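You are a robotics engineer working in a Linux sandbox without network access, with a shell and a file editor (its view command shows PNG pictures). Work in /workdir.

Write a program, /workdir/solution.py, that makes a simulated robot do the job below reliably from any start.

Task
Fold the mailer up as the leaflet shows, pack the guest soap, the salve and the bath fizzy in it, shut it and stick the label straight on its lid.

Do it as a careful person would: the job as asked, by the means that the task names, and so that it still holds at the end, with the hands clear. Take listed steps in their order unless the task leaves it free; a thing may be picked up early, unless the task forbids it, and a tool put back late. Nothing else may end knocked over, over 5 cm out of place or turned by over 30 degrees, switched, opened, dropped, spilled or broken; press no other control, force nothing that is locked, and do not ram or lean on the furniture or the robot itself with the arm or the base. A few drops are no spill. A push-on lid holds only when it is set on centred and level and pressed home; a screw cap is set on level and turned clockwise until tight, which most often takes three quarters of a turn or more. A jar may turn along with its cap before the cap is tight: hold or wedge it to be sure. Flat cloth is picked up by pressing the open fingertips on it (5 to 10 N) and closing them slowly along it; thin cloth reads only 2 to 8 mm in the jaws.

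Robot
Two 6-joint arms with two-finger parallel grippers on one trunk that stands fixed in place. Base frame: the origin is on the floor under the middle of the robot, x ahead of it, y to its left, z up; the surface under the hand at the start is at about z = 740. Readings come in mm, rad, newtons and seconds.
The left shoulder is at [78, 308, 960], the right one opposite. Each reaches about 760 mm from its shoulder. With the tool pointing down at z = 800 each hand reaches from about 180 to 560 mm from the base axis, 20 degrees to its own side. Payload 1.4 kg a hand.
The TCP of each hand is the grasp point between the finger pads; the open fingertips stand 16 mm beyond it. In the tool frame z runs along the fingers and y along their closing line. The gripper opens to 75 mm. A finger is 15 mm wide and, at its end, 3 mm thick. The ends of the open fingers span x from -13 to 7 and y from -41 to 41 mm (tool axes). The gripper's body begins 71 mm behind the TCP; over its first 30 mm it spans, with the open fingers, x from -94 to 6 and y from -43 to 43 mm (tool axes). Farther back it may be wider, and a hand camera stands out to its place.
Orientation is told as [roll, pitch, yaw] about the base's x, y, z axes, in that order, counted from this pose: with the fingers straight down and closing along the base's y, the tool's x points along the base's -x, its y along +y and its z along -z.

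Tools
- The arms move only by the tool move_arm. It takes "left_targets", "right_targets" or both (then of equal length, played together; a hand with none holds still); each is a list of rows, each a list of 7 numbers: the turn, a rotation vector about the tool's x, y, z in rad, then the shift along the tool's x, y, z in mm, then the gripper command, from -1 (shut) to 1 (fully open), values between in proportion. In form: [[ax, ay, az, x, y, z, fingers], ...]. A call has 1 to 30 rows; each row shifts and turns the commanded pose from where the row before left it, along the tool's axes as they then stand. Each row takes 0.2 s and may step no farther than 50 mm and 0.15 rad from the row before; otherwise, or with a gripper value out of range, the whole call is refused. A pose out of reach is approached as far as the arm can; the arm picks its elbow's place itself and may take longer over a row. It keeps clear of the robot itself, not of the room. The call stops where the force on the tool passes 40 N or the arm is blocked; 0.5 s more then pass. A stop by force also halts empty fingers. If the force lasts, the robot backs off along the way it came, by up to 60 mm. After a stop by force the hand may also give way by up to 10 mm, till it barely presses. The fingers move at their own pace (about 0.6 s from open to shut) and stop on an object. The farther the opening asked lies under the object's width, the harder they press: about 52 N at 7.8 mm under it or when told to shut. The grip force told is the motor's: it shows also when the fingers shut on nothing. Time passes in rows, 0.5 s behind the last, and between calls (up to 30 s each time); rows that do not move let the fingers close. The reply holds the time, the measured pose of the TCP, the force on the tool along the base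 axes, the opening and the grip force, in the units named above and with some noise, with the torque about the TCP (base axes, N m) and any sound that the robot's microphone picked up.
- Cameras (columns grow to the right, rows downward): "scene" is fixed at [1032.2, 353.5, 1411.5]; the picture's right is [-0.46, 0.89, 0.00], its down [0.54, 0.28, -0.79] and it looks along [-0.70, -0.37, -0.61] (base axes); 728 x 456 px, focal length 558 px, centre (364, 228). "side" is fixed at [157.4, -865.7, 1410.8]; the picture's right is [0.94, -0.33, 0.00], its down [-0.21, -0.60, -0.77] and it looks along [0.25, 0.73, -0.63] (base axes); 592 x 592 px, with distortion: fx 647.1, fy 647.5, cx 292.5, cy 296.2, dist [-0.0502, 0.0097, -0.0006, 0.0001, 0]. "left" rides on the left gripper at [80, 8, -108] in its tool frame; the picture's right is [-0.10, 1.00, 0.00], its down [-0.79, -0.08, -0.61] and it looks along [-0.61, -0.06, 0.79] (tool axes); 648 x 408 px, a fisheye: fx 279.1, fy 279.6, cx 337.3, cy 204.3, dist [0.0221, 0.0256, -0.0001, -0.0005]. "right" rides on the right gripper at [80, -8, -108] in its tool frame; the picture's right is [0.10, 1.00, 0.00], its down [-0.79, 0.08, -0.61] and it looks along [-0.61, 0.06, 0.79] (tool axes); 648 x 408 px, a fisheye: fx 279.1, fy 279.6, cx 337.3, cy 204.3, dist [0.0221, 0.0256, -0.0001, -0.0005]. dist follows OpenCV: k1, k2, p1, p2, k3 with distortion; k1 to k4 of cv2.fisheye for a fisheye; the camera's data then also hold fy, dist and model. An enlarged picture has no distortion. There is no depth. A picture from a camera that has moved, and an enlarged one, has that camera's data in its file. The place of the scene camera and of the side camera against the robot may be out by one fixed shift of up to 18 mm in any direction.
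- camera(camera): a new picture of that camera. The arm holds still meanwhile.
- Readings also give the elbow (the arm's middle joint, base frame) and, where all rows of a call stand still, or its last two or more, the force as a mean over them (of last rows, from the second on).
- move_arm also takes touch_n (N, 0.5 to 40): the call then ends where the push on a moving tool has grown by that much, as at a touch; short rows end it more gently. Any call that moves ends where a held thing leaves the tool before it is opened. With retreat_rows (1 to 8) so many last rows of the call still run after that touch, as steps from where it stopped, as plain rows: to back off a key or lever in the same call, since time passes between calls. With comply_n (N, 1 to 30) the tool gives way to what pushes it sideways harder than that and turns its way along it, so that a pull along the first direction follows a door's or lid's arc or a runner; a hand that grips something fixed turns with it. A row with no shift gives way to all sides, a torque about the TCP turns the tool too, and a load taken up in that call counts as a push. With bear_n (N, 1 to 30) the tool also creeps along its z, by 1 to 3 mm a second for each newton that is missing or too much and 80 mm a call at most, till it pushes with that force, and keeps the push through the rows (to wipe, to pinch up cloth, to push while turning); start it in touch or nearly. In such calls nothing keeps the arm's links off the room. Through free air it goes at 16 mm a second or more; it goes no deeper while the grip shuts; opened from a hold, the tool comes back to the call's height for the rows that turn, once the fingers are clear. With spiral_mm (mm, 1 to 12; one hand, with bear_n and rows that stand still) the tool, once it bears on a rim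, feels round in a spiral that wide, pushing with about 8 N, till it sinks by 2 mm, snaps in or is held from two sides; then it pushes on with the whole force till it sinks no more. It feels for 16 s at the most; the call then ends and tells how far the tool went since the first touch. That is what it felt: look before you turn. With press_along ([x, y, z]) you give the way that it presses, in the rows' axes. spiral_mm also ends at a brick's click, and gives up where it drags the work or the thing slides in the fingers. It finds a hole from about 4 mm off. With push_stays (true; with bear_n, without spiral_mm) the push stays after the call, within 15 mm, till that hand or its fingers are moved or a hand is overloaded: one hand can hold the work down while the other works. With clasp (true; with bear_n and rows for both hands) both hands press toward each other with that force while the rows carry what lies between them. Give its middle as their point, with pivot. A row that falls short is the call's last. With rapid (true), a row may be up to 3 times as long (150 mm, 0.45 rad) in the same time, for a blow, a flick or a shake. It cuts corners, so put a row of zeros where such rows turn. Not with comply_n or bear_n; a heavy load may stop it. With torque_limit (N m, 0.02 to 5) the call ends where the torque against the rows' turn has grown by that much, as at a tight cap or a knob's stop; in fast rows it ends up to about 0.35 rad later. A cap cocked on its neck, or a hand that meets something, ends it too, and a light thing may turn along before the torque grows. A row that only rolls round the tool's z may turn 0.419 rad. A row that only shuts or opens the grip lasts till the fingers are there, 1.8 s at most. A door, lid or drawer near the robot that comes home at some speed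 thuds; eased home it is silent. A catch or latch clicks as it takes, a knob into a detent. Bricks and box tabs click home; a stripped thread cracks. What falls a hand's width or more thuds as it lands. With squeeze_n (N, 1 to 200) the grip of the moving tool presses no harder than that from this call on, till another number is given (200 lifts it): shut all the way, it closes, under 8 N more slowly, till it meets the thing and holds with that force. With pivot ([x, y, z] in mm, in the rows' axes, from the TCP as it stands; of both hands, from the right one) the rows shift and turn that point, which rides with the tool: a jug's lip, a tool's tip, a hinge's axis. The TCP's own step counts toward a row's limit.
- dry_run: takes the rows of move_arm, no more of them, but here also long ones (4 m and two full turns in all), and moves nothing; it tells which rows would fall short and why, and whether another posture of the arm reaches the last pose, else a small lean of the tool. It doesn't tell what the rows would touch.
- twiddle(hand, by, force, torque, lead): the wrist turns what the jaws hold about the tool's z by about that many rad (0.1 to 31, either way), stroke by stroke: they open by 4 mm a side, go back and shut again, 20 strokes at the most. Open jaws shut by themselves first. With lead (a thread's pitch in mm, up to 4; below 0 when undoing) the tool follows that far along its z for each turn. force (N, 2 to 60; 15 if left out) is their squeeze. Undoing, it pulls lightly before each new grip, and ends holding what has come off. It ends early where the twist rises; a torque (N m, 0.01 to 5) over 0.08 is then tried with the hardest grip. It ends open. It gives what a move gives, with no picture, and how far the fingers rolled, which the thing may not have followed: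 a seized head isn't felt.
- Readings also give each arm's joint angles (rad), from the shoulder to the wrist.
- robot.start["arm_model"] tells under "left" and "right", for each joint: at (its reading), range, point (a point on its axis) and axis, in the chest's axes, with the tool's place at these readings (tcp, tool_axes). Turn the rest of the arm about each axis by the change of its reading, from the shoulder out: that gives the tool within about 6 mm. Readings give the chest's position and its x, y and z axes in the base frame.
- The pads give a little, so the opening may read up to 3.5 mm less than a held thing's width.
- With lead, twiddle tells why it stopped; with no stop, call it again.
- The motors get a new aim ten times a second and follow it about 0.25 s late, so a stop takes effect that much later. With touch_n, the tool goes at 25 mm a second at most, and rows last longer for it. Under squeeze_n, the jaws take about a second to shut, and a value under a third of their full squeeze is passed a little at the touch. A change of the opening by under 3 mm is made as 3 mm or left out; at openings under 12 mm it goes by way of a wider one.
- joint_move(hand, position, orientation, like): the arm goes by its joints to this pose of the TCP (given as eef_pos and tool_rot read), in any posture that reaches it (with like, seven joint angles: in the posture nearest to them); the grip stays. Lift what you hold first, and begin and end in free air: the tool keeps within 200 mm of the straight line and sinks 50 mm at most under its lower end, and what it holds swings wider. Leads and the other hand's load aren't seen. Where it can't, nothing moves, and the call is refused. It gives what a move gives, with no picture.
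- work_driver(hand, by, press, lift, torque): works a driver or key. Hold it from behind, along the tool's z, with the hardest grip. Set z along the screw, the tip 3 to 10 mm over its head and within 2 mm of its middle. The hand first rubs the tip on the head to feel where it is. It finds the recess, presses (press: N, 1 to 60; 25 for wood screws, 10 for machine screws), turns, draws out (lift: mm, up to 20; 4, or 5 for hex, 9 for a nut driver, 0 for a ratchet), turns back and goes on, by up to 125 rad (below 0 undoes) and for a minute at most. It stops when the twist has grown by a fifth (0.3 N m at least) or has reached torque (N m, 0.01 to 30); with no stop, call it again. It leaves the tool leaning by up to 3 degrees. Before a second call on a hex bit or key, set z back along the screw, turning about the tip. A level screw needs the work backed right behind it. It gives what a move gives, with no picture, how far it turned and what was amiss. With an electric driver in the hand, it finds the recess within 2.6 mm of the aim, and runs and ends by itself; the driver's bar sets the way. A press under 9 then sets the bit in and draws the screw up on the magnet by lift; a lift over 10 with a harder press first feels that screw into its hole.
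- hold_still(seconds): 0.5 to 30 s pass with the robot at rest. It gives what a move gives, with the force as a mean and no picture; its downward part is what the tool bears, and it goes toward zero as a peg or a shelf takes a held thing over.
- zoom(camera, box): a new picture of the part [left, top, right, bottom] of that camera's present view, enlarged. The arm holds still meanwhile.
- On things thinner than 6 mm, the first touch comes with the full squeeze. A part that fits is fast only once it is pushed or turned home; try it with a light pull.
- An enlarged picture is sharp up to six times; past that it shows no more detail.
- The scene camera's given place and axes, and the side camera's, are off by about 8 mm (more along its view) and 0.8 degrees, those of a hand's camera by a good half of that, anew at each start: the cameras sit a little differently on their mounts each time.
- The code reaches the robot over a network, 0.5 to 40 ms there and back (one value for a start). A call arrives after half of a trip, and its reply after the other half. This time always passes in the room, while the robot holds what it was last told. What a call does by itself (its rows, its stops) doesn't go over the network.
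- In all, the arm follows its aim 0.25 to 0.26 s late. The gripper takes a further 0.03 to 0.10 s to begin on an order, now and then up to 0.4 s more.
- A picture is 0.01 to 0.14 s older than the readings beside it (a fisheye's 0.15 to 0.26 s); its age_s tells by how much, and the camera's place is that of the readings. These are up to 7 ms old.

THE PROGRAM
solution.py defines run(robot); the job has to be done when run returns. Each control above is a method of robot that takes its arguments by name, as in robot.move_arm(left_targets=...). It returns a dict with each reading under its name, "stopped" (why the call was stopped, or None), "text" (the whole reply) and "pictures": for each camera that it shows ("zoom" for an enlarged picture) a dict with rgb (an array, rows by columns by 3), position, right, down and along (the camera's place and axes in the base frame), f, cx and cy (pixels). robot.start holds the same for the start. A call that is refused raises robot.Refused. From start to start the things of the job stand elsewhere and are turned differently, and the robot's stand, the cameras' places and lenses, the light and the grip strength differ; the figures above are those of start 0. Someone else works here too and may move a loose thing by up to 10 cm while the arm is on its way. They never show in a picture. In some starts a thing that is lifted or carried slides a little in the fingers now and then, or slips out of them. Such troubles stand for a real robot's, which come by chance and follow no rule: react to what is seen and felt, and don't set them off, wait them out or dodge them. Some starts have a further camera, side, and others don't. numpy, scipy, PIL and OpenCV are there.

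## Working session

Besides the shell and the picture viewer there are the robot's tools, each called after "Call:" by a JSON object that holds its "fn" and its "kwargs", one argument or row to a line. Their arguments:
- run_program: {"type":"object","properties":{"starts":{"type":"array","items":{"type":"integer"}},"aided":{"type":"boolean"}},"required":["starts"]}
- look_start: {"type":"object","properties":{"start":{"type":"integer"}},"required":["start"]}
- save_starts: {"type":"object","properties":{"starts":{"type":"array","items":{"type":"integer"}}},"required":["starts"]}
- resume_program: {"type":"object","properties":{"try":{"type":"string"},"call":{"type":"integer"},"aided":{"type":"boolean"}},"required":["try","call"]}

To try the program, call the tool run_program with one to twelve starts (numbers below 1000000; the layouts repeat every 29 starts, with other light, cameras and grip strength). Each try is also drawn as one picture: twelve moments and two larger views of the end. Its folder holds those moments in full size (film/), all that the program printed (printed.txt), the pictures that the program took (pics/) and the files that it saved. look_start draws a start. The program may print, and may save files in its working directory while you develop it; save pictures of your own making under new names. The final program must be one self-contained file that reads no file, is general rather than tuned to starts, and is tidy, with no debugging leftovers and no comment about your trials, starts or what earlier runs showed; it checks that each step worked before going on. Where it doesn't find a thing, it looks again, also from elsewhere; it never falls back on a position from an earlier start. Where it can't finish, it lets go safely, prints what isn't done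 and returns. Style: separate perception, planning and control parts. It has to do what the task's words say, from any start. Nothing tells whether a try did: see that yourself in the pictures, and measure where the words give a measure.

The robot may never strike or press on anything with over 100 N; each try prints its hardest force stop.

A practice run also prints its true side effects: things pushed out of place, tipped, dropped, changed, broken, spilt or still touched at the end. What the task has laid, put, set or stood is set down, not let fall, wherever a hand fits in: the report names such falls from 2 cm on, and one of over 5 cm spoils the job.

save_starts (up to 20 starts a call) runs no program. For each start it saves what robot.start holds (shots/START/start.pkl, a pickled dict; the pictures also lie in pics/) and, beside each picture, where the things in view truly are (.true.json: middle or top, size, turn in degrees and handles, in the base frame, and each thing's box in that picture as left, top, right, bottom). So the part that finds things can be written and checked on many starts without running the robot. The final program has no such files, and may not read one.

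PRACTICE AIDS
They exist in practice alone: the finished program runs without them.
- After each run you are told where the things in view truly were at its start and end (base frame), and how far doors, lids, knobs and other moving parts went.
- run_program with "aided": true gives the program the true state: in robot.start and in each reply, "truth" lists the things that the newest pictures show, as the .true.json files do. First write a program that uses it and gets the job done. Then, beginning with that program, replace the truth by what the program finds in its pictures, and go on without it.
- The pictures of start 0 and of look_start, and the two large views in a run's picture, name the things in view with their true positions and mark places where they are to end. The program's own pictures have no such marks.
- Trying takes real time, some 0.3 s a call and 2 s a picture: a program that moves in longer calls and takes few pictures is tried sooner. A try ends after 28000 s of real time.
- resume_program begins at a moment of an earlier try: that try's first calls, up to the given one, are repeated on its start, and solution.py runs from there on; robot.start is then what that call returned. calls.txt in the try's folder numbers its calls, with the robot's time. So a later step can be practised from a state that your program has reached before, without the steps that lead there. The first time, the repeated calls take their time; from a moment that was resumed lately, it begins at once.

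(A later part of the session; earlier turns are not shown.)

```bash
cd /workdir && cat src/60_job.py exp/dev.py exp/e35.py build.py last.sh
```

```text
# ======================================================================================
# The job
# ======================================================================================

class Job:
    def __init__(self, robot):
        self.rig = Rig(robot)
        self.box = None
        self.angles = {}
        self.last = {}

    def travel(self, goals, opening=0.0):
        rig = self.rig
        paths = {}
        for hand, goal in goals.items():
            other = OTHER[hand]
            obstacles = np.vstack([other_arm_balls(other, rig.tip(other), rig.opening[other]),
                                   mailer_balls(self.box, self.angles)])
            poses, shortfall = self.room.route(hand, rig.aim(hand), goal, max(opening, rig.opening[hand]), obstacles)
            if shortfall > 0:
                print('route short', hand, round(shortfall))
            paths[hand] = [(p, opening) for p in poses]
        return rig.move(paths, 230)

    def path(self, hand, stroke):
        return [(pushing(hand, self.box @ step.pose, self.box[:3, :3] @ step.force), step.opening)
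                for step in for_hand(hand, stroke)]

    def here(self, hand):
        """The waypoint at which a hand is aimed now."""
        step = Waypoint((0, 0, 0), 0, opening=self.rig.opening[hand])
        return for_hand(hand, [step.but(pose=inverse(self.box) @ self.rig.aim(hand))])[0]

    def rebase(self, box):
        """The box is found to be here; what the hands were last told stays the same in the room."""
        change = inverse(box) @ self.box
        for hand, step in self.last.items():
            step = for_hand(hand, [step])[0]
            self.last[hand] = for_hand(hand, [step.but(pose=change @ step.pose)])[0]
        self.box = box

    def go_both(self, strokes, speed=50, **options):
        self.last.update({hand: stroke[-1] for hand, stroke in strokes.items()})
        return self.rig.move({hand: self.path(hand, stroke) for hand, stroke in strokes.items()}, speed, **options)

    def go(self, hand, stroke, speed=50, **options):
        return self.go_both({hand: stroke}, speed, **options)

    def do(self, hand, stroke, speed=50, **options):
        """Travel to a stroke's start, and play it."""
        self.travel({hand: self.path(hand, stroke[:1])[0][0]}, stroke[0].opening)
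        return self.go(hand, stroke, speed, **options)

    def withdraw(self, hand, *shifts):
        self.go(hand, [self.last[hand].but(shift, force=np.zeros(3)) for shift in shifts], 120)

    def rest(self, *hands):
        self.travel({hand: rest_pose(hand) for hand in hands or HANDS})

    @contextlib.contextmanager
    def pinned(self, hand, spots, stroke, *folds, against=(0, 0)):
        """This hand holds the mailer down, out of the way of the other's stroke and of these folds."""
        other = OTHER[hand]
        obstacles = np.vstack([mailer_balls(self.box, self.angles | fold) for fold in ({}, *folds)]
                              + [other_arm_balls(other, self.box @ step.pose, step.opening)
                                 for step in for_hand(other, stroke)])
        pin = plan_pin(self.room, hand, self.box, spots, obstacles[obstacles[:, 2] > TABLE_Z + 5], against)
        self.do(hand, pin, 80)
        yield
        self.go(hand, pin[1::-1], 120)

    def shift_box(self, goal, tolerance=6):
        for _ in range(6):
            strokes = drag(inverse(self.box) @ goal)
            if max(separation(stroke[1].pose, stroke[-2].pose)[0] for stroke in strokes.values()) < tolerance:
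                break
            paths = {hand: self.path(hand, strokes[hand]) for hand in HANDS}
            self.travel({hand: paths[hand][0][0] for hand in HANDS})
            self.rig.move({hand: paths[hand][1:2] for hand in HANDS}, 100)
            self.rig.move({hand: paths[hand][2:-2] for hand in HANDS}, 30)
            self.rig.move({hand: paths[hand][-2:] for hand in HANDS}, 120)
            self.observe()
        self.rest()

    def carry_box(self, hand, goal):
        self.box = goal
        self.go(hand, [self.last[hand]])

    def fold_walls(self, goal):
        lift = lift_edge((135, 176), (1, 0), -90, 48, 40)
        with self.pinned("left", [(x, 172) for x in (30, 50, 70)], lift, against=(-1, 0)):
            self.do("right", lift)
            self.mark("lift", "right flap")
        flat, bent, slack, leant = plan_heave(self.room, "right", self.box, goal)
        heave = swing_lid(flat, bent)
        with self.pinned("left", [(10, -20)], heave, {"back": bent[0]}):
            self.do("right", scoop_flap() + [holding_flap(*flat, 14), heave[0]] + heave)
            self.rig.wait(SETTING_TIME)
            self.mark(f"heave {flat} {bent}", "back")
            self.go("right", swing_lid(bent, slack, effort=0), 80)
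        self.angles["back"] = slack[0]
        self.rest("left")
        self.carry_box("right", goal)
        catch = catch_front_wall()
        self.do("left", catch[:1])
        self.go("right", [holding_flap(*leant).but((0, 0, 10))])
        self.mark("tilt", "back", "front")
        self.go("left", catch[1:3])
        self.go_both({"left": catch[3:] + [anchor_front_wall()], "right": [holding_flap(*slack).but((0, 6, 0))]})
        self.mark("catch", "front")

    def overfold_back_wall(self, degrees):
        self.observe("back")
        start, end = plan_overswing(self.room, "right", self.box)
        self.go("right", [self.last["right"].but(opening=14), holding_flap(*start, 14)] + 2 * [holding_flap(*start)])
        braced = [self.last["left"].but(force=4 * DOWN - newtons * FORWARD) for newtons in (0, 1, 2, 3, 4)]
        self.go_both({"right": swing_lid(start, end, effort=1 / 24), "left": braced})
        self.mark(f"swing {end}", "back")
        self.go("right", [holding_flap(*end).but(force=10 * DOWN)])
        self.mark("down", "back")
        self.leave_front_wall("left")
        self.observe("back")
        meet, press, leave = press_back_wall(self.angles["back"], degrees)
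        self.do("left", meet)
        self.mark("meet", "back")
        self.go("right", leave_flap(end), 80)
        self.mark("left", "back")
        self.go("left", press)
        self.rig.wait(SETTING_TIME)
        self.mark("pressed", "back")
        self.go("left", leave, 80)
        self.mark("let go", "back")

    def take_front_wall(self, hand, goal):
        self.observe("front")
        wall = self.angles["front"]
        around = holding_front(max(wall, 68), opening=36)
        around = around.but(holding_front(wall).pose[:3, 3] - around.pose[:3, 3])
        self.do(hand, [around.but((0, -4, 0), back=45)])
        self.mark("above")
        self.do(hand, [around.but((0, -4, 0), back=45), around.but((0, -4, 0)), around.but(opening=0.0)])
        self.mark("pinched")
        self.go(hand, [holding_front(100).but((0, 0, 5))])
        self.mark("stood")
        self.carry_box(hand, goal)
        self.go(hand, [holding_front(88).but((0, 0, 1))])
        self.angles["front"] = 87

    def leave_front_wall(self, hand):
        held = self.last[hand].but(force=np.zeros(3))
        self.go(hand, [held] + [held.but((0, -4, 0), back, opening=44) for back in (0, 40)], 80)

    def fold_ears(self, hand):
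        for wall in ("back", "front"):
            self.observe(wall)
            push, leave = fold_back_ear(self.angles[wall]) if wall == "back" else fold_front_ear()
            self.do(hand, push)
            self.rig.wait(SETTING_TIME)
            self.mark("ear", f"{hand} {wall} ear", wall)
            self.go(hand, leave, 80)

    def fold_side(self, hand):
        holder = OTHER[hand]
        self.observe()
        level, scoop = self.here(holder), scoop_wing()
        self.do(hand, scoop[:1])
        self.go(holder, [level.but(pose=turn_about((98, 0, 0), (0, 1, 0), 9) @ level.pose)])
        self.mark("rolled up", f"{hand} inner")
        self.go(hand, scoop[1:3])
        self.go_both({hand: scoop[3:], holder: [level]})
        self.mark("pinch", f"{hand} inner")
        self.go(hand, raise_wing())
        self.rig.wait(SETTING_TIME)
        self.mark("raised", f"{hand} inner")
        self.go(hand, leave_wing(), 80)
        self.mark("left", f"{hand} inner")

    def roll_side(self, hand):
        self.do(hand, roll_wing())
        for step in squeeze_wing():
            self.go(hand, [step], 20)
        self.mark("rolled", f"{hand} inner")
        apart = self.here(hand).but((0, 0, 4), opening=45)
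        self.go(hand, [apart] * 3 + [apart.but((0, -30, 90))], 100)
        self.mark("done", f"{hand} inner")

    def survey(self):
        rig = self.rig
        self.travel({hand: rest_pose(hand) for hand in HANDS})
        blank, score = find_blank([rig.look(camera) for camera in rig.lenses])
        sightings = []
        for hand in HANDS:
            for goal in survey_poses(hand, blank):
                self.travel({hand: goal})
                rig.wait()
                seen = locate_camera(rig.look(hand), blank)
                if seen is not None:
                    sightings.append((hand, rig.read(hand), seen))
            self.travel({hand: rest_pose(hand)})
        self.box, error = calibrate(rig.models, sightings, blank)
        self.sightings = sightings
        print("survey", round(score, 2), len(sightings), round(error, 2), place_of(self.box).round(1))
        corners = apply(self.box, [(x, y, 0) for x in (-230, 230) for y in (-130, 280)])
        for camera in rig.fixed:
            view = rig.look(camera, corners)
            seen = locate_camera(view, self.box)
            if seen is not None:
                rig.fixed[camera] = self.box @ seen @ inverse(view.pose)


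import pickle, base64, zlib
np.set_printoptions(suppress=True, linewidth=170, precision=1)
SHORT={'front wall':'front','back wall':'back','lid':'lid'}
def tname(n):
    n=n.replace('mailer ','')
    return SHORT.get(n,n.replace('wall top','top').replace(' wall','').replace('lid wing','flap').replace('lid ','').replace('tuck flap','tuck'))
def abbr(n): return ''.join(w[0] for w in n.split()) if ' ' in n else n
class Counter:
    def __init__(s,robot,n=0): s._r=robot; s.n=n; s.start=robot.start; s.Refused=robot.Refused; s.truth=robot.start.get('truth',[]); s.log=open('log.txt','w')
    def __getattr__(s,k):
        f=getattr(s._r,k)
        def g(**kw):
            r=f(**kw); s.n+=1
            if 'truth' in r: s.truth=r['truth']
            extra=[l for l in r['text'].split('\n') if not l.startswith(('left_','right_','clock','chest','left joints','right joints','taken','stops so far','hardest press')) and 'times;' not in l]
            if extra and k!='dry_run': say('   [%d]'%s.n,' | '.join(extra)[:220])
            return r
        return g
LOG=[]
def say(*a):
    LOG.append(" ".join(str(x) for x in a).replace("np.float64","")); open('log.txt','w').write('\n'.join(LOG)+'\n')
print=say
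def tangles(job): return {tname(t['name']):t['now'] for t in job.rig.robot.truth if 'now' in t}
def tbox(job):
    for t in job.rig.robot.truth:
        if t['name']=='mailer': return np.array([*t['centre'],t['yaw'],t['tilt']])
def status(job,tag,hands=HANDS):
    r=job.rig
    say(tag,*[f"{h[0].upper()}{apply(inverse(job.box),r.tip(h)[:3,3])} F{(r.force(h)@job.box[:3,:3]).round(0)} g{r.gap(h)}" for h in hands],'|',' '.join(f'{abbr(k)}={v:.0f}' for k,v in tangles(job).items() if abs(v)>0.5),'| box',tbox(job))
NP=[0]
def peek(job,tag,at=(0,0,30),rad=150,cams=None):
    ims=[]
    for c in cams or job.rig.fixed:
        v=job.rig.look(c,None if c in HANDS else apply(job.box,np.array(at)+rad*np.r_[np.eye(3),-np.eye(3)]*[1,1,.6]))
        ims.append(cv2.resize(v.rgb,(int(v.size[0]*400/v.size[1]),400),interpolation=cv2.INTER_AREA))
    NP[0]+=1; cv2.imwrite(f'p{NP[0]:02d}_{tag}.png',np.hstack(ims)[:,:,::-1].astype(np.uint8))
def checkpoint(job,name):
    job.rig.wait(); r=job.rig
    lens={k:{**v.__dict__,'rgb':None} for k,v in r.lenses.items()}
    st=dict(n=r.robot.n,rig={k:v for k,v in r.__dict__.items() if k not in('robot','lenses','models')},lens=lens,models={h:m.__dict__ for h,m in r.models.items()},job={k:v for k,v in job.__dict__.items() if k!='rig'})
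    pickle.dump(st,open(f'ck_{name}.pkl','wb')); say('CHECKPOINT',name,'call',r.robot.n)
def make(cls,d): o=cls.__new__(cls); o.__dict__.update(d); return o
def begin(robot):
    if not STATE: return Job(Counter(robot))
    st=pickle.loads(zlib.decompress(base64.b64decode(STATE)))
    rig=make(Rig,st['rig']); rig.robot=Counter(robot,st['n']); rig.lenses={k:make(View,v) for k,v in st['lens'].items()}; rig.models={k:make(ArmModel,v) for k,v in st['models'].items()}
    job=make(Job,st['job']); job.rig=rig; return job
def fing(p,gap,toward):
    """pose such that the inner face of the finger on the `toward` side is at p's position"""
    s=np.sign(p[:3,1]@np.array(toward,float)); return p@pose((0,-s*gap/2,0))
def mv(job,speed=60,L=None,R=None,**kw):
    paths={}
    for h,pp in(('left',L),('right',R)):
        if pp is None: continue
        if not isinstance(pp,list): pp=[pp]
        g=job.rig.opening[h]; out=[]
        for p in pp:
            if isinstance(p,tuple): p,g=p
            m=joint_margin(h,job.box@p)
            if m<0.03: say('  !! margin',h,round(m,2),joint_angles(h,job.box@p).round(2).tolist())
            out.append((job.box@p,g))
        paths[h]=out
    return job.rig.move(paths,speed,**kw)
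def tr(job,L=None,R=None,g=0):
    return job.travel({h:job.box@p for h,p in(('left',L),('right',R)) if p is not None},g)
def refind(job):
    ps=[]
    for h in HANDS:
        v=job.rig.look(h); s=locate_camera(v,job.box)
        if s is not None: b=v.pose@inverse(s); ps.append(place_of(b)); say(' refind',h,place_of(b),round(b[2,3],1))
    job.box=on_table(*np.mean(ps,0))
REC=[]
_play=Rig.play
def play(self,aims,**o):
    r=_play(self,aims,**o)
    for h in aims: REC.append((h,self.command[h],self.read(h),self.force(h),np.array(self.readings[h+'_ft_torque']),r))
    pickle.dump(REC,open('rec.pkl','wb')); return r
Rig.play=play

def push(job,h,p,F): return inverse(job.box)@pushing(h,job.box@p,job.box[:3,:3]@np.array(F,float))
def anchor(job,h):
    r=job.rig; r.wait(); d=r.read(h)[:3,3]-r.command[h][:3,3]; z=r.command[h][:3,2]; r.command[h]=r.command[h].copy(); r.command[h][:3,3]+=z*(d@z); return round(float(d@z),1)
def tsee(job,name,cam='side'):
    c=apply(job.box,[*PANELS[name].outline.mean(0),10]); job.rig.look(cam,c+60*np.r_[np.eye(3),-np.eye(3)]); return tangles(job).get(name)
def edge_lift(job,h,name,pt,out,angs,force,lean,G,heading,side=0,speed=30,log=True):
    out=np.array([*out,0.]); lat=np.cross([0,0,1],out)
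    def F(a,f,ex=0,z=0.5):
        fr=panel_frames(a)[name]; p=apply(fr,[*pt,0.5])+ex*out+[0,0,z-0.5]
        return push(job,h,fing(grip(p,heading,(out*lean+lat*side)[:2]),G,out),-f*fr[:3,:3]@out)
    k='R' if h=='right' else 'L'
    tr(job,**{k:F({},0,5,50)},g=G); mv(job,80,**{k:F({},0,5,7)}); mv(job,25,**{k:F({},0,5,-0.7)})
    mv(job,25,**{k:[F({},2,0,-0.7),F({},force,0,0)]}); status(job,name+' push',[h])
    for a in angs:
        mv(job,speed,**{k:[F(b,force) for b in a]})
        if log: status(job,str(a[-1].values())[12:-1],[h])
    mv(job,100,**{k:[F(angs[-1][-1],0),F(angs[-1][-1],0,20,8)]}); status(job,'free',[h]); job.rig.wait(5); status(job,'wait',[])
    mv(job,100,**{k:F(angs[-1][-1],0,20,70)})
def dry(job,h,poses):
    r=job.rig; t=[p@pose(-TIP_FROM_TCP) for p in [r.command[h]]+poses]
    rows=[[*rotation_vector(s[:3,:3]).tolist(),*s[:3,3].tolist(),-1.] for s in(inverse(a)@b for a,b in zip(t,t[1:]))]
    return r.robot.dry_run(**{h+'_targets':rows})
def close(job,tag,cam,at,rad=15):
    v=job.rig.look(cam,apply(job.box,np.array(at)+rad*np.r_[np.eye(3),-np.eye(3)])); NP[0]+=1; cv2.imwrite(f'p{NP[0]:02d}_{tag}.png',v.rgb[:,:,::-1].astype(np.uint8))

def truth_of(job,*names):
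    fr=panel_frames(job.angles)
    for n in names:
        for cam,rad in(('side',15),('scene',15),('side',40),('scene',40)):
          if n not in tangles(job) and cam in job.rig.fixed:
            c=apply(job.box@fr[n],[*PANELS[n].outline.mean(0),0]); job.rig.look(cam,c+rad*np.r_[np.eye(3),-np.eye(3)])
        job.angles.update(tangles(job))
def true_observe(job,*names):
    truth_of(job,*names)
    if tbox(job) is None: job.rig.look('scene')
    b=tbox(job); job.box=on_table(b[0]+BOXOFF[0],b[1]+BOXOFF[1],b[3]); say('observe',b)
BOXOFF=[0,-1]; PEEK=set()
def mark(job,tag,*names):
    truth_of(job,*names); job.angles.update(tangles(job)); status(job,f'{tag} t{job.rig.readings["clock"]:.0f} #{job.rig.robot.n}')
    if tag in PEEK or 'all' in PEEK: peek(job,tag,(0,20,60),190,list(job.rig.fixed)[-1:])
Job.mark=mark
import io
class Pk(pickle.Pickler):
    def persistent_id(s,o): return o.__name__ if isinstance(o,type) and globals().get(o.__name__) is o else None
class Up(pickle.Unpickler):
    def persistent_load(s,n): return globals()[n]
def checkpoint(job,name):
    job.rig.wait(); r=job.rig; rb=r.robot; r.robot=None
    for v in r.lenses.values(): v.rgb=None
    f=io.BytesIO(); Pk(f).dump(job); r.robot=rb
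    pickle.dump(dict(n=rb.n,blob=f.getvalue()),open(f'ck_{name}.pkl','wb')); say('CHECKPOINT',name,'call',rb.n)
_begin=begin
def begin(robot):
    st=pickle.loads(zlib.decompress(base64.b64decode(STATE))) if STATE else {}
    if 'blob' not in st: return _begin(robot)
    job=Up(io.BytesIO(st['blob'])).load(); job.rig.robot=Counter(robot,st['n']); return job
def est(job,h):
    rig=job.rig; q=joint_angles(h,rig.read(h)); t,P,D=arm_chain(q); tau=(joint_angles(h,rig.command[h])-q)*JOINT_STIFFNESS
    W=1/(np.radians([.2,.25,.2,.35,.25,.4])*JOINT_STIFFNESS)
    return ((np.linalg.lstsq(np.cross(D,t[:3,3]-P)/1000*W[:,None],tau*W,rcond=None)[0]*(1,SIDE[h],1))@job.box[:3,:3]).round()
def tipat(job,h): return apply(inverse(job.box),job.rig.tip(h)[:3,3])

def true_room(job,feeder,tray,leaf,edge): job.room=Room(on_table(*feeder),on_table(*tray),on_table(leaf,0,-90),edge)
def truth_of(job,*names):
    job.rig.look(list(job.rig.fixed)[-1]) if tbox(job) is None or FRESH[0] else None
    FRESH[0]=False; T={tname(t['name']):t for t in job.rig.robot.truth if 'now' in t}; job.angles.update(tangles(job)); b=tbox(job); B=on_table(b[0],b[1],b[3])
    for w in('front','back'):
        ears=[n for n in T if n.endswith(w+' ear') or w=='back' and 'flap' in n]
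        if w not in T and ears:
            def err(a):
                fr=panel_frames(job.angles|{w:a}); return sum(np.linalg.norm(apply(B@fr[n],[*(PANELS[n].outline.min(0)+PANELS[n].outline.max(0))/2,1.5])-T[n]['centre'])**2 for n in ears)
            job.angles[w]=float(min(np.arange(0,140),key=err))
FRESH=[True]
def true_observe(job,*names):
    FRESH[0]=True; truth_of(job); b=tbox(job); job.rebase(on_table(b[0]+BOXOFF[0],b[1]+BOXOFF[1],b[3])); say('observe',b,{n:job.angles.get(n) for n in names})
Job.observe=true_observe
def settle(job,goals,rounds=2):
    rig=job.rig
    for _ in range(rounds):
        rig.move({h:[(pose(g[:3,3]-rig.tip(h)[:3,3])@rig.aim(h),rig.opening[h])] for h,g in goals.items()},60)
        say('  err',*[(g[:3,3]-rig.tip(h)[:3,3]) for h,g in goals.items()])
def run(robot):
    job=self=begin(robot); rig=job.rig
    PEEK.update(['b30','b38','rest'])
    self.observe("back")
    start, end = plan_overswing(self.room, "right", self.box)
    self.go("right", [self.last["right"].but(opening=14), holding_flap(*start, 14)] + 2 * [holding_flap(*start)])
    braced = [self.last["left"].but(force=4 * DOWN - newtons * FORWARD) for newtons in (0, 1, 2, 3, 4)]
    self.go_both({"right": swing_lid(start, end, effort=1 / 24), "left": braced}); job.mark('swing')
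    B=job.box; job.observe(); checkpoint(job,'swing')
    L,R=rig.tip('left'),rig.tip('right'); aims=[{h:rig.aim(h) for h in HANDS}]; prev=L
    for t in (15,24,30):
        G=pose(job.box[:3,:3]@(113*np.array([0,1-cosd(t),sind(t)])))@L
        rig.move({'left':[(G@inverse(prev)@rig.aim('left'),0)]},50); prev=G
        settle(job,{'left':G,'right':R},1); FRESH[0]=True; job.mark(f'b{t}'); aims.append({h:rig.aim(h) for h in HANDS})
    rig.wait(5); job.mark('held'); checkpoint(job,'book')
    rig.move({h:[(a[h],0) for a in aims[::-1]] for h in HANDS},60); job.box=B
    slack=(96,0,end[2]); self.go_both({"right": swing_lid(end, slack, effort=0), "left": braced[::-1]}); job.go('right',leave_flap(slack)); FRESH[0]=True; job.mark('rest'); checkpoint(job,'rest')
import sys, glob, base64, zlib, pickle
# build.py [experiment.py [checkpoint.pkl]]
src=''.join(open(f).read() for f in sorted(glob.glob('/workdir/src/*.py')))
open('/workdir/lib.py','w').write(src)
if len(sys.argv)>1:
    st=''
    if len(sys.argv)>2:
        raw=open(sys.argv[2],'rb').read(); st=base64.b64encode(zlib.compress(raw)).decode(); print('resume at call',pickle.loads(raw)['n'])
    src+=f'\nSTATE="{st}"\n'+open('/workdir/exp/dev.py').read()+open(sys.argv[1]).read()
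else: src=src.rstrip()+'\n'
compile(src,'solution.py','exec'); open('/workdir/solution.py','w').write(src)
#!/bin/bash
# last.sh [cols] [width]: print log of the newest run, montage of its peeks in tmp/m.png
cd /workdir; D=$(ls -d runs/* | tail -1); echo $D $(date +%H:%M); cat $D/log.txt | cut -c1-230; tail -5 $D/printed.txt | cut -c1-200
ls $D/p[0-9]*.png >/dev/null 2>&1 && python3 mont.py tmp/m.png ${1:-2} ${2:-800} $D/p[0-9]*.png
```

```bash
cd /workdir
cat des.py; cat tmp/d10.py; wc sim.py; sed -n 1,200p sim.py
```

```text
"""design helpers"""
from sim import *
from scipy.optimize import differential_evolution
np.set_printoptions(suppress=True, linewidth=170, precision=1)
FLIP=np.diag([-1.,1,1,1])
def mir(h,p): return p if h=='right' else FLIP@p@MIRROR
class Geo:
    joint=1
    def __init__(s,box,**kw):
        s.s=Sim(box=box,**kw); s.B=on_table(*box); m=s.s.m; m.geom_margin[m.geom_contype>1]=.045; m.opt.enableflags=0; m.opt.disableflags|=int(mujoco.mjtDisableBit.mjDSBL_MIDPHASE); m.body_margin[m.geom_bodyid[m.geom_contype>1]]=.045
        s.nm=[m.geom(i).name.rstrip('+-') for i in range(m.ngeom)]; s.q0=s.s.d.qpos.copy()
    def set(s,poses,angles):
        d=s.s.d; d.qpos[:]=s.q0; mg=99
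        for i,h in enumerate(HANDS):
            if h in poses:
                p,g=poses[h]; p=s.B@p; d.qpos[8*i:8*i+6]=joint_angles(h,p)-[0,0,0,0,np.pi/2,0]; d.qpos[8*i+6:8*i+8]=g/2000; mg=min(mg,np.degrees(joint_margin(h,p)))
        for n,a in angles.items(): d.qpos[s.s.adr[s.s.names.index(n)]]=np.radians(a)
        mujoco.mj_kinematics(s.s.m,d); return mg
    def clear(s,poses,angles,ok=()):
        mg=s.set(poses,angles); m,d=s.s.m,s.s.d; mujoco.mj_collision(m,d); best=(30,''); ini=[h[0].upper() for h in poses]
        for (a,b),x in zip(d.contact.geom,d.contact.dist*1000):
            k=sorted((s.nm[a],s.nm[b])); x-=15*(k[1][0] in 'LR')+10*(k[1]=='beam')
            if x<best[0]:
                if k[0][0] in ini and (k[1][0] in ini or k[1][0] not in 'LR') and not any(u in k[0] and v in k[1] for u,v in ok): best=(x,'/'.join(k))
        return min(best,(mg*1.5,'joint')) if s.joint else best
def search(geos,make,bounds,ok=(),seed=0,it=25,pop=8):
    def f(x,v=False):
        r=min((*g.clear(p,a,ok),i) for p,a in make(x) for i,g in enumerate(geos))
        return r if v else -r[0]
    r=differential_evolution(f,bounds,seed=seed,maxiter=it,popsize=pop,polish=False,tol=0); w=f(r.x,True)
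    print(r.x.round(0),round(w[0],1),w[1:]); return r.x
WORK=[(380,-160,-90),(380,-10,-90)]; FLAT=[(290,-190,-90),(290,-10,-90),(335,-190,-90),(335,-10,-90)]
def margins(h,st,boxes):
    m,i,b=min((joint_margin(h,on_table(*b)@w.pose),i,b) for b in boxes for i,w in enumerate(for_hand(h,st)))
    return '' if m>.12 else f'!!margin {np.degrees(m):.0f} wp{i} {b} {np.degrees(joint_angles(h,on_table(*b)@for_hand(h,st)[i].pose)).round()}'
class D(Job):
    tips=False
    def __init__(s,**kw): s.sim=Sim(**kw); Job.__init__(s,s.sim); s.observe(); s.views=((-90,8),(0,8)); s.at=(60,0,70); s.span=190; s.boxes=WORK; s.snapping=()
    def observe(s,*a): B=on_table(*place_of(s.sim.frame())); s.box=B if s.box is None else s.box; s.rebase(B); s.angles=s.sim.angles()
    def snap(s,tag): s.sim.snap(tag,s.views,s.at,s.span,250)
    def mark(s,tag,*a):
        print(s.sim.report(tag,s.tips),*[f'{h[0]}{apply(inverse(s.box),s.rig.tip(h)[:3,3])} g{s.rig.gap(h)}' for h in HANDS if s.tips==h[0].upper()])
        if tag in s.snapping: s.snap(tag)
    def play(s,h,st,tag='',each=False,snaps=(),**o):
        s.travel({h:s.path(h,st[:1])[0][0]},st[0].opening)
        for i,w in enumerate(st):
            s.go(h,[w],**o)
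            if each and i>=each: print(' ',s.sim.report(f'{i}',h[0].upper()))
            if i in snaps or i-len(st) in snaps: s.snap(f'{tag}{i}')
        if tag: print(s.sim.report(tag),margins(h,st,s.boxes))
        return st
    def put(s,*b):
        a=s.sim.m.jnt_qposadr[s.sim.m.body('bottom').jntadr[0]]; s.sim.d.qpos[a:a+7]=[b[0]/1e3,b[1]/1e3,.74,cosd(b[2]/2),0,0,sind(b[2]/2)]; s.rig.wait(); s.observe()
def scene(box,feeder,leaf,tray=None,**kw):
    j=D(box=box,feeder=feeder,leaf=leaf,**{'k':1.6e-3,'mu':(1.7,.5,.5),**kw}); j.room=Room(on_table(*feeder),on_table(*(tray or (450,box[1]+350,0))),on_table(leaf,box[1],-90),100); return j
import traceback
def watch(job):
    mv=job.rig.move
    def f(paths,*a,**k):
        r=mv(paths,*a,**k); bad={k:v for k,v in job.sim.hits.items() if k[:3] in('LIM','FOR') or ('fin' not in k and v>.2)}
        if bad:
            fr=[x for x in traceback.extract_stack() if x.filename.endswith('lib.py')]
            print('   !',bad,'<'.join(x.name for x in fr[::-1]),fr[0].line[:50] if fr else '',[np.degrees(joint_angles(h,p[-1][0])).round().astype(int).tolist() for h,p in paths.items()])
            for k in bad: del job.sim.hits[k]
        return r
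    job.rig.move=f
import sys; sys.path.insert(0,'/workdir')
from des import *
for b,f,l,mu in (((385,-22,-90),(538,-426,-72),740,(.5,.5,.5)),((385,-165,-90),(400,-510,-90),640,(.5,.4,.5)))[:int(sys.argv[1])]:
    job=scene(b,f,l,mu=mu,angles={'back':75,'front':30}); watch(job); G=on_table(385,b[1],-90)
    job.take_front_wall('right',G); job.fold_ears('left'); job.mark('ears')
  151   795 13816 sim.py
"""Local stand-in for the robot, for designing motions."""
import mujoco, numpy as np, cv2, pickle
import lib
from lib import *
def v3(v): return ' '.join(f'{x/1000:.5f}' for x in np.ravel(v))
def quat(R): q=np.zeros(4); mujoco.mju_mat2Quat(q,np.ascontiguousarray(R).ravel()); return ' '.join(map(str,q))
def boxg(name,lo,hi,ex=''): lo,hi=np.array(lo,float),np.array(hi,float); return f'<geom name="{name}" type="box" pos="{v3((lo+hi)/2)}" size="{v3(abs(hi-lo)/2)}" {ex}/>'
def cap(name,a,b,r,t='capsule'): return f'<geom name="{name}" type="{t}" fromto="{v3([a,b])}" size="{r/1000}"/>'
NEAR=27
class Refused(Exception): pass
class Sim:
    Refused=Refused
    def __init__(s,box=(370,-60,-90),k=0.8e-3,keep=0.59,mu=(1.0,0.5,0.5),feeder=None,tray=None,err=0,seed=0,angles=None,stick=1,goods=None,leaf=None):
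        rng=np.random.default_rng(seed); A=[]; W=[]; ACT=[]; EQ=[]; s.keep=keep
        s.off={h:rng.normal(size=3)*err*np.array([1,1,.4]) for h in HANDS}
        fr=np.radians([.2,.25,.2,.35,.25,.4])*JOINT_STIFFNESS*stick
        for h in HANDS:
            m=SIDE[h]; n=h[0].upper()
            links=[SHOULDER*(1,m,1)+s.off[h],(20,0,0),(0,0,264),(-60,0,245),(0,0,74.3),(0,0,0)]
            ax=[(0,0,m),(0,1,0),(0,1,0),(0,1,0),(m,0,0),(0,0,m)]
            G=['',cap(n+'upper',(0,0,30),(0,0,264),36),cap(n+'fore',(-60,0,30),(-60,0,215),30)+cap(n+'j4',(-60,-38,245),(-60,38,245),31,'cylinder'),cap(n+'j5',(-30,0,74.3),(-85,0,74.3),30,'cylinder'),cap(n+'wrist',(0,0,-28),(0,0,30),28.5,'cylinder'),
               cap(n+'cyl',(0,0,32),(0,0,80),28.5,'cylinder')+boxg(n+'body',(-50,-43,80),(50,43,100))+boxg(n+'cam',(116,-14-8*m,36),(144,14-8*m,66),'group="3"')+cap(n+'camarm',(25,-8*m,50),(116,-8*m,45),6).replace('/>',' group="3"/>')]
            b=''; G[1:4]=[g.replace('/>',' group="4"/>') for g in G[1:4]]
            for j in range(6):
                b+=f'<body name="{n}{j}" pos="{v3(links[j])}" gravcomp="1" childclass="r{n}"><inertial pos="0 0 {[0,.13,.12,.04,0,.07][j]}" mass="{[.3,1.4,1,.45,.4,.5][j]}" diaginertia=".002 .002 .001"/><joint name="{n}{j}" axis="{" ".join(map(str,ax[j]))}" damping="{JOINT_STIFFNESS[j]*.06}" armature="{.03 if j<3 else .005}" frictionloss="{fr[j]}" solreffriction=".004 1" solimpfriction=".999 .9999 .001"/>{G[j]}'
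                ACT.append(f'<position joint="{n}{j}" kp="{JOINT_STIFFNESS[j]}"/>')
            for f in (-1,1):
                b+=f'<body pos="{v3(TIP_FROM_WRIST)}" gravcomp="1"><inertial pos="0 0 -.05" mass=".08" diaginertia="1e-4 1e-4 1e-4"/><joint name="{n}f{f}" type="slide" axis="0 {f} 0" range="0 .0375" limited="true" damping="500" armature="2"/>'
                lev=[(0,-6,6,2.5),(29,-27,8,7.5),(57,-50,9.5,19),(70,-89,10,24),(82,-89,11,24)]
                for i,(a,c) in enumerate(zip(lev,lev[1:])):
                    A.append(f'<mesh name="{n}m{f}{i}" vertex="{v3([(x,f*y,-u) for u,x0,x1,t in(a,c) for x in(x0,x1) for y in(0,t if x==x1 or u<40 else t*.7)])}"/>')
                    b+=f'<geom name="{n}fin{i}{"+" if f>0 else "-"}" type="mesh" mesh="{n}m{f}{i}"/>'
                b+=''.join(f'<geom name="{n}fin0{i}{"+" if f>0 else "-"}" size=".0012" pos="{v3((x,f*1.0,-u))}"/>' for i,(x,u) in enumerate(((-4,5),(4,5),(-17,19),(5,19))))
                b+='</body>'; ACT.append(f'<position joint="{n}f{f}" kp="13300" forcerange="-30 52" forcelimited="true"/>')
            EQ.append(f'<joint joint1="{n}f1" joint2="{n}f-1" solref=".004 1"/>'); W.append(b+'</body>'*6)
        s.k={}
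        def body(name):
            p=PANELS[name]; o=p.outline.copy(); j=''
            hs=[(c,1) for c in PANELS.values() if c.parent==name]+([(p,-1)] if p.parent else [])
            for c,sg in hs:
                out=np.cross([0,0,1],c.axis)[:2]; on=abs((p.outline-c.hinge[:2])@out)<.01
                if 'top' not in name: o[on]-=sg*out*(1.5 if sg<0 or name=='bottom' else 0)
                if sg<0: s.k[name]=k*np.ptp(p.outline[on]@c.axis[:2])
            A.append(f'<mesh name="{name}" vertex="{v3([(*q,z) for q in o for z in(0,3)])}"/>')
            if p.parent: j=f'<joint name="{name}" pos="{v3(p.hinge)}" axis="{v3(p.axis*1000)}" stiffness="{s.k[name]}" damping="{s.k[name]*.03}" armature="1e-4" frictionloss=".003" range="-.09 2.44" limited="true" solreflimit=".004 1" solimplimit=".99 .999 .001" solreffriction=".004 1" solimpfriction=".999 .9999 .001"/>'
            head=f'<body name="{name}">{j}' if p.parent else f'<body name="bottom" pos="{v3([*box[:2],740])}" euler="0 0 {np.radians(box[2])}"><joint type="free" armature="0"/>'
            return head+f'<geom name="{name}" type="mesh" mesh="{name}" density="170" friction="{mu[2]}" rgba=".16 .45 .46 1"/>'+''.join(body(n) for n,c in PANELS.items() if c.parent==name)+'</body>'
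        W.append(body('bottom'))
        W.append(f'<geom name="table" type="plane" size="2 2 1" pos="0 0 .74" friction="{mu[1]}" rgba=".75 .6 .38 1"/>'+boxg('beam',(-100,-440,790),(160,440,855),'group="4" rgba=".2 .2 .22 1"'))
        feeder=feeder or (box[0]+130,box[1]-340,-90); leaf=leaf or box[0]+300
        W.append(f'<body pos="{v3([*feeder[:2],740])}" euler="0 0 {np.radians(feeder[2])}">'+boxg('feeder',(-60,-59,0),(60,59,75),'group="4" rgba=".25 .25 .3 1"')+boxg('label',(-30,-83,74.5),(30,7,75.5),'group="4" rgba="1 1 1 1"')+'</body>')
        W.append(f'<body pos="{v3([leaf,box[1],740])}" euler="0 .4 0">'+boxg('leaflet',(0,-220,0),(3,220,300),'group="4" rgba=".9 .9 .9 1"')+'</body>')
        for i,g in enumerate(goods or []):
            W.append(f'<body name="good{i}" pos="{v3(g[:3])}" euler="0 0 {np.radians(g[3])}"><freejoint/><geom name="good{i}" friction=".5" rgba=".9 .6 .6 1" '+('type="box" size=".035 .024 .012" mass=".08"' if i==0 else 'type="cylinder" size=".024 .011" mass=".04"')+'/></body>')
        cl=''.join(f'<default class="r{n}"><geom contype="{a}" conaffinity="{b}" friction="{mu[0]}" rgba="{c} 1"/></default>' for n,a,b,c in(('L',2,5,'.36 .3 .36'),('R',4,3,'.3 .3 .32')))
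        s.m=mujoco.MjModel.from_xml_string(f'<mujoco><compiler angle="radian"/><option timestep=".002" integrator="implicitfast" cone="elliptic" impratio="10"><flag multiccd="enable"/></option><default><geom solref=".004 1" solimp=".99 .999 .001" contype="1" conaffinity="7"/>{cl}</default><asset>{"".join(A)}</asset><worldbody>{"".join(W)}</worldbody><equality>{"".join(EQ)}</equality><actuator>{"".join(ACT)}</actuator></mujoco>')
        s.d=mujoco.MjData(s.m); s.names=[n for n in PANELS if n!='bottom']; s.jid=np.array([s.m.joint(n).id for n in s.names]); s.adr=s.m.jnt_qposadr[s.jid]
        s.peak=np.zeros(len(s.names)); s.slow=s.peak.copy(); s.latched=set(); s.hits={}; s.cmd={}; s.g={}; s.notes=[]
        for n,a in (angles or {}).items(): i=s.names.index(n); s.d.qpos[s.adr[i]]=np.radians(a); s.peak[i]=a/keep; s.slow[i]=.12*a/keep
        for i,h in enumerate(HANDS):
            s.cmd[h]=rest_pose(h); s.g[h]=0; s.d.qpos[8*i:8*i+6]=s.d.ctrl[8*i:8*i+6]=s.ik(h,s.cmd[h])
        s.plastic(0); mujoco.mj_forward(s.m,s.d)
        st=pickle.load(open('/workdir/shots/0/start.pkl','rb')); s.pic={c:st['pictures'][c] for c in('left','right','side')}
        s.mount={h:inverse(read_tip(st,h))@View(s.pic[h]).pose for h in HANDS}
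        s.start=s.reply(); s.start['pictures']={c:s.picture(c,False) for c in s.pic}; s.film=[]
    def ik(s,h,p):
        q=joint_angles(h,p); m=joint_margin(h,p)
        if m<0.02: s.hits[f'LIMIT {h} {np.argmin(np.minimum(q-JOINT_LOW,JOINT_HIGH-q))+1}']=max(s.hits.get('LIMIT',0),round(-np.degrees(m),1))
        return np.clip(q,JOINT_LOW,JOINT_HIGH)-[0,0,0,0,np.pi/2,0]
    def apart(s):
        if not hasattr(s,'gl'): s.gl=[[i for i in range(s.m.ngeom) if s.m.geom_contype[i]==c and 'fin0' not in s.m.geom(i).name] for c in(2,4)]; s.beam=s.m.geom('beam').id
        P=s.d.geom_xpos; rb=s.m.geom_rbound; out=[]
        for A,B in((s.gl[0],s.gl[1]),([g for g in s.gl[0]+s.gl[1] if 'upper' not in s.m.geom(g).name],[s.beam])):
            best=(60,'')
            for i,k in zip(*np.nonzero(np.linalg.norm(P[A][:,None]-P[B],axis=-1)-rb[A][:,None]-rb[B]<.06)):
                best=min(best,(round(1000*(mujoco.mj_geomDistance(s.m,s.d,A[i],B[k],.06,None) or .06)),s.m.geom(A[i]).name+'~'+s.m.geom(B[k]).name))
            out.append(best)
        return out
    def angles(s): return dict(zip(s.names,np.degrees(s.d.qpos[s.adr])))
    def frame(s,n='bottom'): b=s.d.body(n); return pose(b.xpos*1000,b.xmat.reshape(3,3))
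    def plastic(s,dt):
        a=np.degrees(s.d.qpos[s.adr])
        if dt==0: s.rest=a.copy(); s.top=a.copy()
        up=.655*(a-12); s.top=np.where(up>s.rest,up,s.top); s.rest=np.minimum(np.maximum(s.rest,up),s.top-.55*np.maximum(s.top-a-1,0))
        s.m.qpos_spring[s.adr]=np.radians(s.rest)
        for h in HANDS:
            i=[s.names.index(f'{h} {n}') for n in('outer','top','inner')]
            if abs(a[i[1:]].sum()-180)<4 and abs(a[i[0]]-90)<10: s.latched.add(h)
            if h in s.latched: s.m.qpos_spring[s.adr[i]]=np.pi/2; s.m.jnt_stiffness[s.jid[i]]=3; s.m.dof_damping[s.m.jnt_dofadr[s.jid[i]]]=.03
    def step(s,c1,n):
        c0=s.d.ctrl.copy(); f=np.zeros(6)
        for k in range(n):
            s.d.ctrl[:]=c0+(c1-c0)*(k+1)/n; mujoco.mj_step(s.m,s.d,10); s.plastic(.02)
            if k%10==9:
                for (x,nm),lim in zip(s.apart(),(NEAR,16)):
                    if x<lim: s.hits['LIMnear '+nm]=min(s.hits.get('LIMnear '+nm,99),x)
            if k%5==4:
                for i,(a,b) in enumerate(s.d.contact.geom):
                    if s.m.geom_contype[a]>1 or s.m.geom_contype[b]>1:
                        mujoco.mj_contactForce(s.m,s.d,i,f); key='/'.join(sorted(s.m.geom(g).name[:5] if 'fin' in s.m.geom(g).name else s.m.geom(g).name for g in(a,b))); s.hits[key]=max(s.hits.get(key,0),round(f[0],1))
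    def reply(s):
        r={'stopped':None,'text':'','pictures':{},'clock':s.d.time}
        for i,h in enumerate(HANDS):
            q=s.d.qpos[8*i:8*i+6]+[0,0,0,0,np.pi/2,0]; t,P,D=arm_chain(q); tcp=as_right(h,t)@pose(-TIP_FROM_TCP); R=tcp[:3,:3]@np.diag([-1,1,-1.])
            r[h+'_eef_pos']=tcp[:3,3]; r[h+'_tool_rot']=[np.arctan2(R[2,1],R[2,2]),-np.arcsin(R[2,0]),np.arctan2(R[1,0],R[0,0])]
            r[h+'_finger_gap']=round(s.d.qpos[8*i+6:8*i+8].sum()*1000,1); r[h+'_grip_force']=abs(s.d.actuator_force[8*i+6])
            w=-np.linalg.lstsq(np.c_[np.cross(D,t[:3,3]-P)/1000,D],s.d.actuator_force[8*i:8*i+6],rcond=None)[0]
            r[h+'_contact_force']=w[:3]*(1,SIDE[h],1); r[h+'_ft_torque']=w[3:]
            if np.linalg.norm(w[:3])>38: s.hits['FORCE '+h]=round(np.linalg.norm(w[:3]))
        return r
    def move_arm(s,left_targets=None,right_targets=None,squeeze_n=None,**o):
        T={'left':left_targets,'right':right_targets}; c=s.d.ctrl.copy()
        for k in range(len(left_targets or right_targets)):
            for i,h in enumerate(HANDS):
                if T[h]:
                    r=np.array(T[h][k]); assert np.linalg.norm(r[:3])<.15 and np.linalg.norm(r[3:6])<50,r
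                    s.cmd[h]=s.cmd[h]@pose(-TIP_FROM_TCP)@pose(r[3:6],rotation(r[:3]))@pose(TIP_FROM_TCP)
                    c[8*i:8*i+6]=s.ik(h,s.cmd[h]); c[8*i+6:8*i+8]=(r[6]+1)*.01875-.004*(r[6]<=-1)
                    if squeeze_n: s.m.actuator_forcerange[8*i+6:8*i+8]=-min(squeeze_n,52),52
            s.step(c,10)
        s.step(c,15); return s.reply()
    def hold_still(s,seconds):
        s.step(s.d.ctrl.copy(),int(min(seconds,1)*50))
        for _ in range(int(max(seconds-1,0)*10)): s.plastic(.1)
        s.d.time+=max(seconds-1,0); return s.reply()
    def cast(s,P,rays,shape,own=False,room=1):
        n=len(rays); gid=np.zeros(n,np.int32); dist=np.zeros(n); nor=np.zeros(3*n); vec=np.ascontiguousarray(rays@P[:3,:3].T)
        mujoco.mj_multiRay(s.m,s.d,P[:3,3]/1000,vec.ravel(),np.array([1,1,1,not own,room,0],np.uint8),1,-1,gid,dist,nor,n,5.)
        nor=nor.reshape(-1,3); sh=.72+.3*(nor@unit([-.45,.3,.8]))
        return (np.where(gid[:,None]<0,.5,s.m.geom_rgba[gid,:3]*sh[:,None]).clip(0,1)*255).reshape(*shape,3).astype(np.uint8),gid.reshape(shape)
    def picture(s,c,draw=True):
        p=dict(s.pic[c]); v=View(p); P=T=v.pose
        if c in HANDS: P=read_tip(s.reply(),c)@s.mount[c]; T=pose(s.off[c])@P
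        p.update(position=P[:3,3],right=P[:3,0],down=P[:3,1],along=P[:3,2])
        if draw: p['rgb']=s.cast(T,v.local_rays(np.stack(np.meshgrid(*map(np.arange,v.size)),-1)),v.size[::-1],c in HANDS)[0]
        return p
    def camera(s,camera): return {'pictures':{camera:s.picture(camera)},'text':'','stopped':None}
    def snap(s,tag,views=((-60,35),),at=(20,0,60),span=230,px=300):
        ims=[]; B=on_table(*place_of(s.frame()))
        for az,el in views:
            z=-np.array([cosd(az)*cosd(el),sind(az)*cosd(el),sind(el)]); x=unit(np.cross(z,[0,0,1])); P=B@pose(np.array(at)-800*z,np.array([x,np.cross(z,x),z]).T)
            u,w=np.meshgrid(np.linspace(-1,1,px),np.linspace(-.8,.8,int(px*.8)))
            im,g=s.cast(P,unit(np.c_[u.ravel()*span,w.ravel()*span,np.full(u.size,800)]),u.shape,room=0); b=s.m.geom_bodyid[g]
            im[1:,1:][(b[1:,1:]!=b[:-1,1:])|(b[1:,1:]!=b[1:,:-1])]=0; ims.append(im[:,:,::-1])
        im=np.ascontiguousarray(np.hstack(ims)); cv2.putText(im,tag,(4,14),0,.5,(255,255,255),1); s.film.append(im)
    def save(s,cols=3):
        f=s.film+[s.film[0]*0]*(-len(s.film)%cols); cv2.imwrite('/workdir/tmp/m.png',np.vstack([np.hstack(f[i:i+cols]) for i in range(0,len(f),cols)]))
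    def report(s,tag,tips=False):
        ab=lambda n:''.join(w[0] for w in n.split()) if ' ' in n else n
        hits={k:v for k,v in s.hits.items() if v>0.2 and(tips==k[0] or 'fin0' not in k) or k[:3] in('LIM','FOR')}; s.hits={}
        return f"{tag} t{s.d.time:.0f} {place_of(s.frame()).round(1).tolist()} "+' '.join(f'{ab(k)}={v:.0f}' for k,v in s.angles().items() if abs(v)>2.5)+' | '+', '.join(f'{k} {v:g}' for k,v in hits.items())
```

```bash
cd /workdir && cat > tmp/d11.py <<'EOF'
import sys; sys.path.insert(0,'/workdir')
from des import *
def pressing_ear(wall, ear, lean, opening, newtons=0.0):
    frame = panel_frames({"back": wall, "right back ear": ear})["right back ear"]
    step = Waypoint(apply(frame, (147, 96, 0)), -90, (lean, -30), opening, newtons*np.array([-0.3,-0.6,-0.8]), finger=RIGHTWARD)
    return step.but(pose=step.pose @ pose((14, 0, 31)))
rest=float(sys.argv[1]); lean=-float(sys.argv[2]); mu=float(sys.argv[3])
job=scene((385,-22,-90),(538,-426,-72),740,mu=(mu,.5,.5),k=2e-3,angles={'back':rest,'front':50,'right front ear':88,'right back ear':62}); watch(job); G=on_table(385,-22,-90)
job.take_front_wall('left',G); job.observe(); job.tips='R'; job.views=((-90,8),(0,8),(-90,80)); job.at=(70,0,60); job.span=150
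st=[pressing_ear(rest,50,lean,56).but(back=45),pressing_ear(rest,50,lean,56),pressing_ear(rest,62,lean,50)]
for s,e,g in((.2,76,38),(.5,82,30),(.75,86,24),(1,92,20)):
    w=rest+s*(88-rest); st.append(pressing_ear(w,e,lean,g,(w-rest)/10))
st+=[pressing_ear(88,92,lean*.6,8,(88-rest)/10),pressing_ear(88,90,0,0,0)]
job.play('right',st,'d',1,(1,4,6,-1)); print(job.rig.gap('right'))
job.leave_front_wall('left'); job.mark('alone'); job.save(2)
EOF
python3 tmp/d11.py 51 20 2 | tail -14; python3 tmp/d11.py 72 10 2 | tail -11
```

```text
  2 t14 [389.3, -25.0, -90.6] front=86 back=45 rfe=88 rbe=62 | 
  3 t14 [389.3, -25.0, -90.7] front=86 back=51 rfe=88 rbe=75 | Rfin1/right back ear 1.2
   ! {'LIMnear Lbody~Rj5': 18} go_both<go return self.go_both({hand: stroke}, speed, **optio [[38, 38, 109, 22, 123, 35]]
  4 t15 [389.3, -25.0, -90.7] front=86 back=63 rfe=88 rbe=79 | Rfin1/right back ear 2.6
   ! {'LIMnear Lbody~Rj5': 9} go_both<go return self.go_both({hand: stroke}, speed, **optio [[39, 38, 111, 21, 123, 37]]
  5 t16 [389.3, -25.0, -90.7] front=86 back=74 rfe=88 rbe=82 | Rfin1/right back ear 3.5
   ! {'LIMnear Lbody~Rj5': 1} go_both<go return self.go_both({hand: stroke}, speed, **optio [[41, 38, 112, 20, 123, 38]]
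  6 t16 [389.5, -24.8, -90.8] front=86 back=76 rfe=93 rbe=90 | Rfin1/right back ear 3.7, Rfin1/right front ear 2.4, Rfin0/right back ear 0.5
   ! {'LIMnear Lbody~Rj5': 8, 'LIMnear Lj5~Rj5': 18} go_both<go return self.go_both({hand: stroke}, speed, **optio [[38, 33, 119, 11, 116, 34]]
  7 t17 [389.2, -24.8, -90.6] front=87 back=76 rfe=99 rbe=96 | Rfin1/right front ear 4.7, Rfin1/right back ear 16.6, Rfin0/right back ear 11.3
  8 t18 [389.3, -24.7, -90.7] front=86 back=75 rfe=90 rbe=90 | Rfin1/right front ear 19.3, Rfin1/right back ear 13.6, Rfin0/right back ear 16.1, Rfin0/right front ear 15.6
d t18 [389.3, -24.7, -90.7] front=86 back=75 rfe=90 rbe=90 |  
3.2
alone t19 [391.6, -23.8, -91.9] front=53 back=75 rfe=89 rbe=89 | Rfin1/right front ear 1.4, Rfin0/right back ear 19 r[94.9 14.4 13.5] g3.2
  2 t13 [389.3, -25.2, -90.7] front=86 back=70 rfe=88 rbe=62 | 
  3 t14 [389.3, -25.2, -90.7] front=86 back=73 rfe=88 rbe=75 | Rfin1/right back ear 0.8
  4 t15 [389.1, -25.0, -90.8] front=86 back=79 rfe=88 rbe=80 | Rfin1/right back ear 0.7
  5 t15 [388.9, -25.0, -90.8] front=86 back=82 rfe=88 rbe=84 | Rfin1/right back ear 0.8
   ! {'LIMnear Lj5~Rj5': 26} go_both<go return self.go_both({hand: stroke}, speed, **optio [[38, 33, 119, 9, 115, 34]]
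  6 t16 [388.3, -24.6, -90.9] front=87 back=82 rfe=92 rbe=90 | Rfin1/right back ear 1.3, Rfin1/right front ear 0.6
  7 t16 [388.1, -24.5, -90.8] front=87 back=83 rfe=93 rbe=90 | Rfin1/right front ear 1.8, Rfin1/right back ear 1.9
  8 t17 [388.2, -24.3, -90.8] front=87 back=82 rfe=89 rbe=89 | Rfin1/right front ear 13.3, Rfin1/right back ear 16, Rfin0/right front ear 9.8, Rfin0/right back ear 17.8
d t17 [388.2, -24.3, -90.8] front=87 back=82 rfe=89 rbe=89 |  
3.2
alone t18 [388.0, -24.4, -90.7] front=86 back=82 rfe=89 rbe=89 | Rfin0/right front ear 0.8, Rfin1/right front ear 3.6, Rfin0/right back ear 17.1, Rfin1/right back ear 1.6 r[95.   9.8  9. ] g3.2Traceback (most recent call last):
  File "/workdir/tmp/d11.py", line 15, in <module>
    job.leave_front_wall('left'); job.mark('alone'); job.save(2)
                                                     ^^^^^^^^
AttributeError: 'D' object has no attribute 'save'
Traceback (most recent call last):
  File "/workdir/tmp/d11.py", line 15, in <module>
    job.leave_front_wall('left'); job.mark('alone'); job.save(2)
                                                     ^^^^^^^^
AttributeError: 'D' object has no attribute 'save'
```

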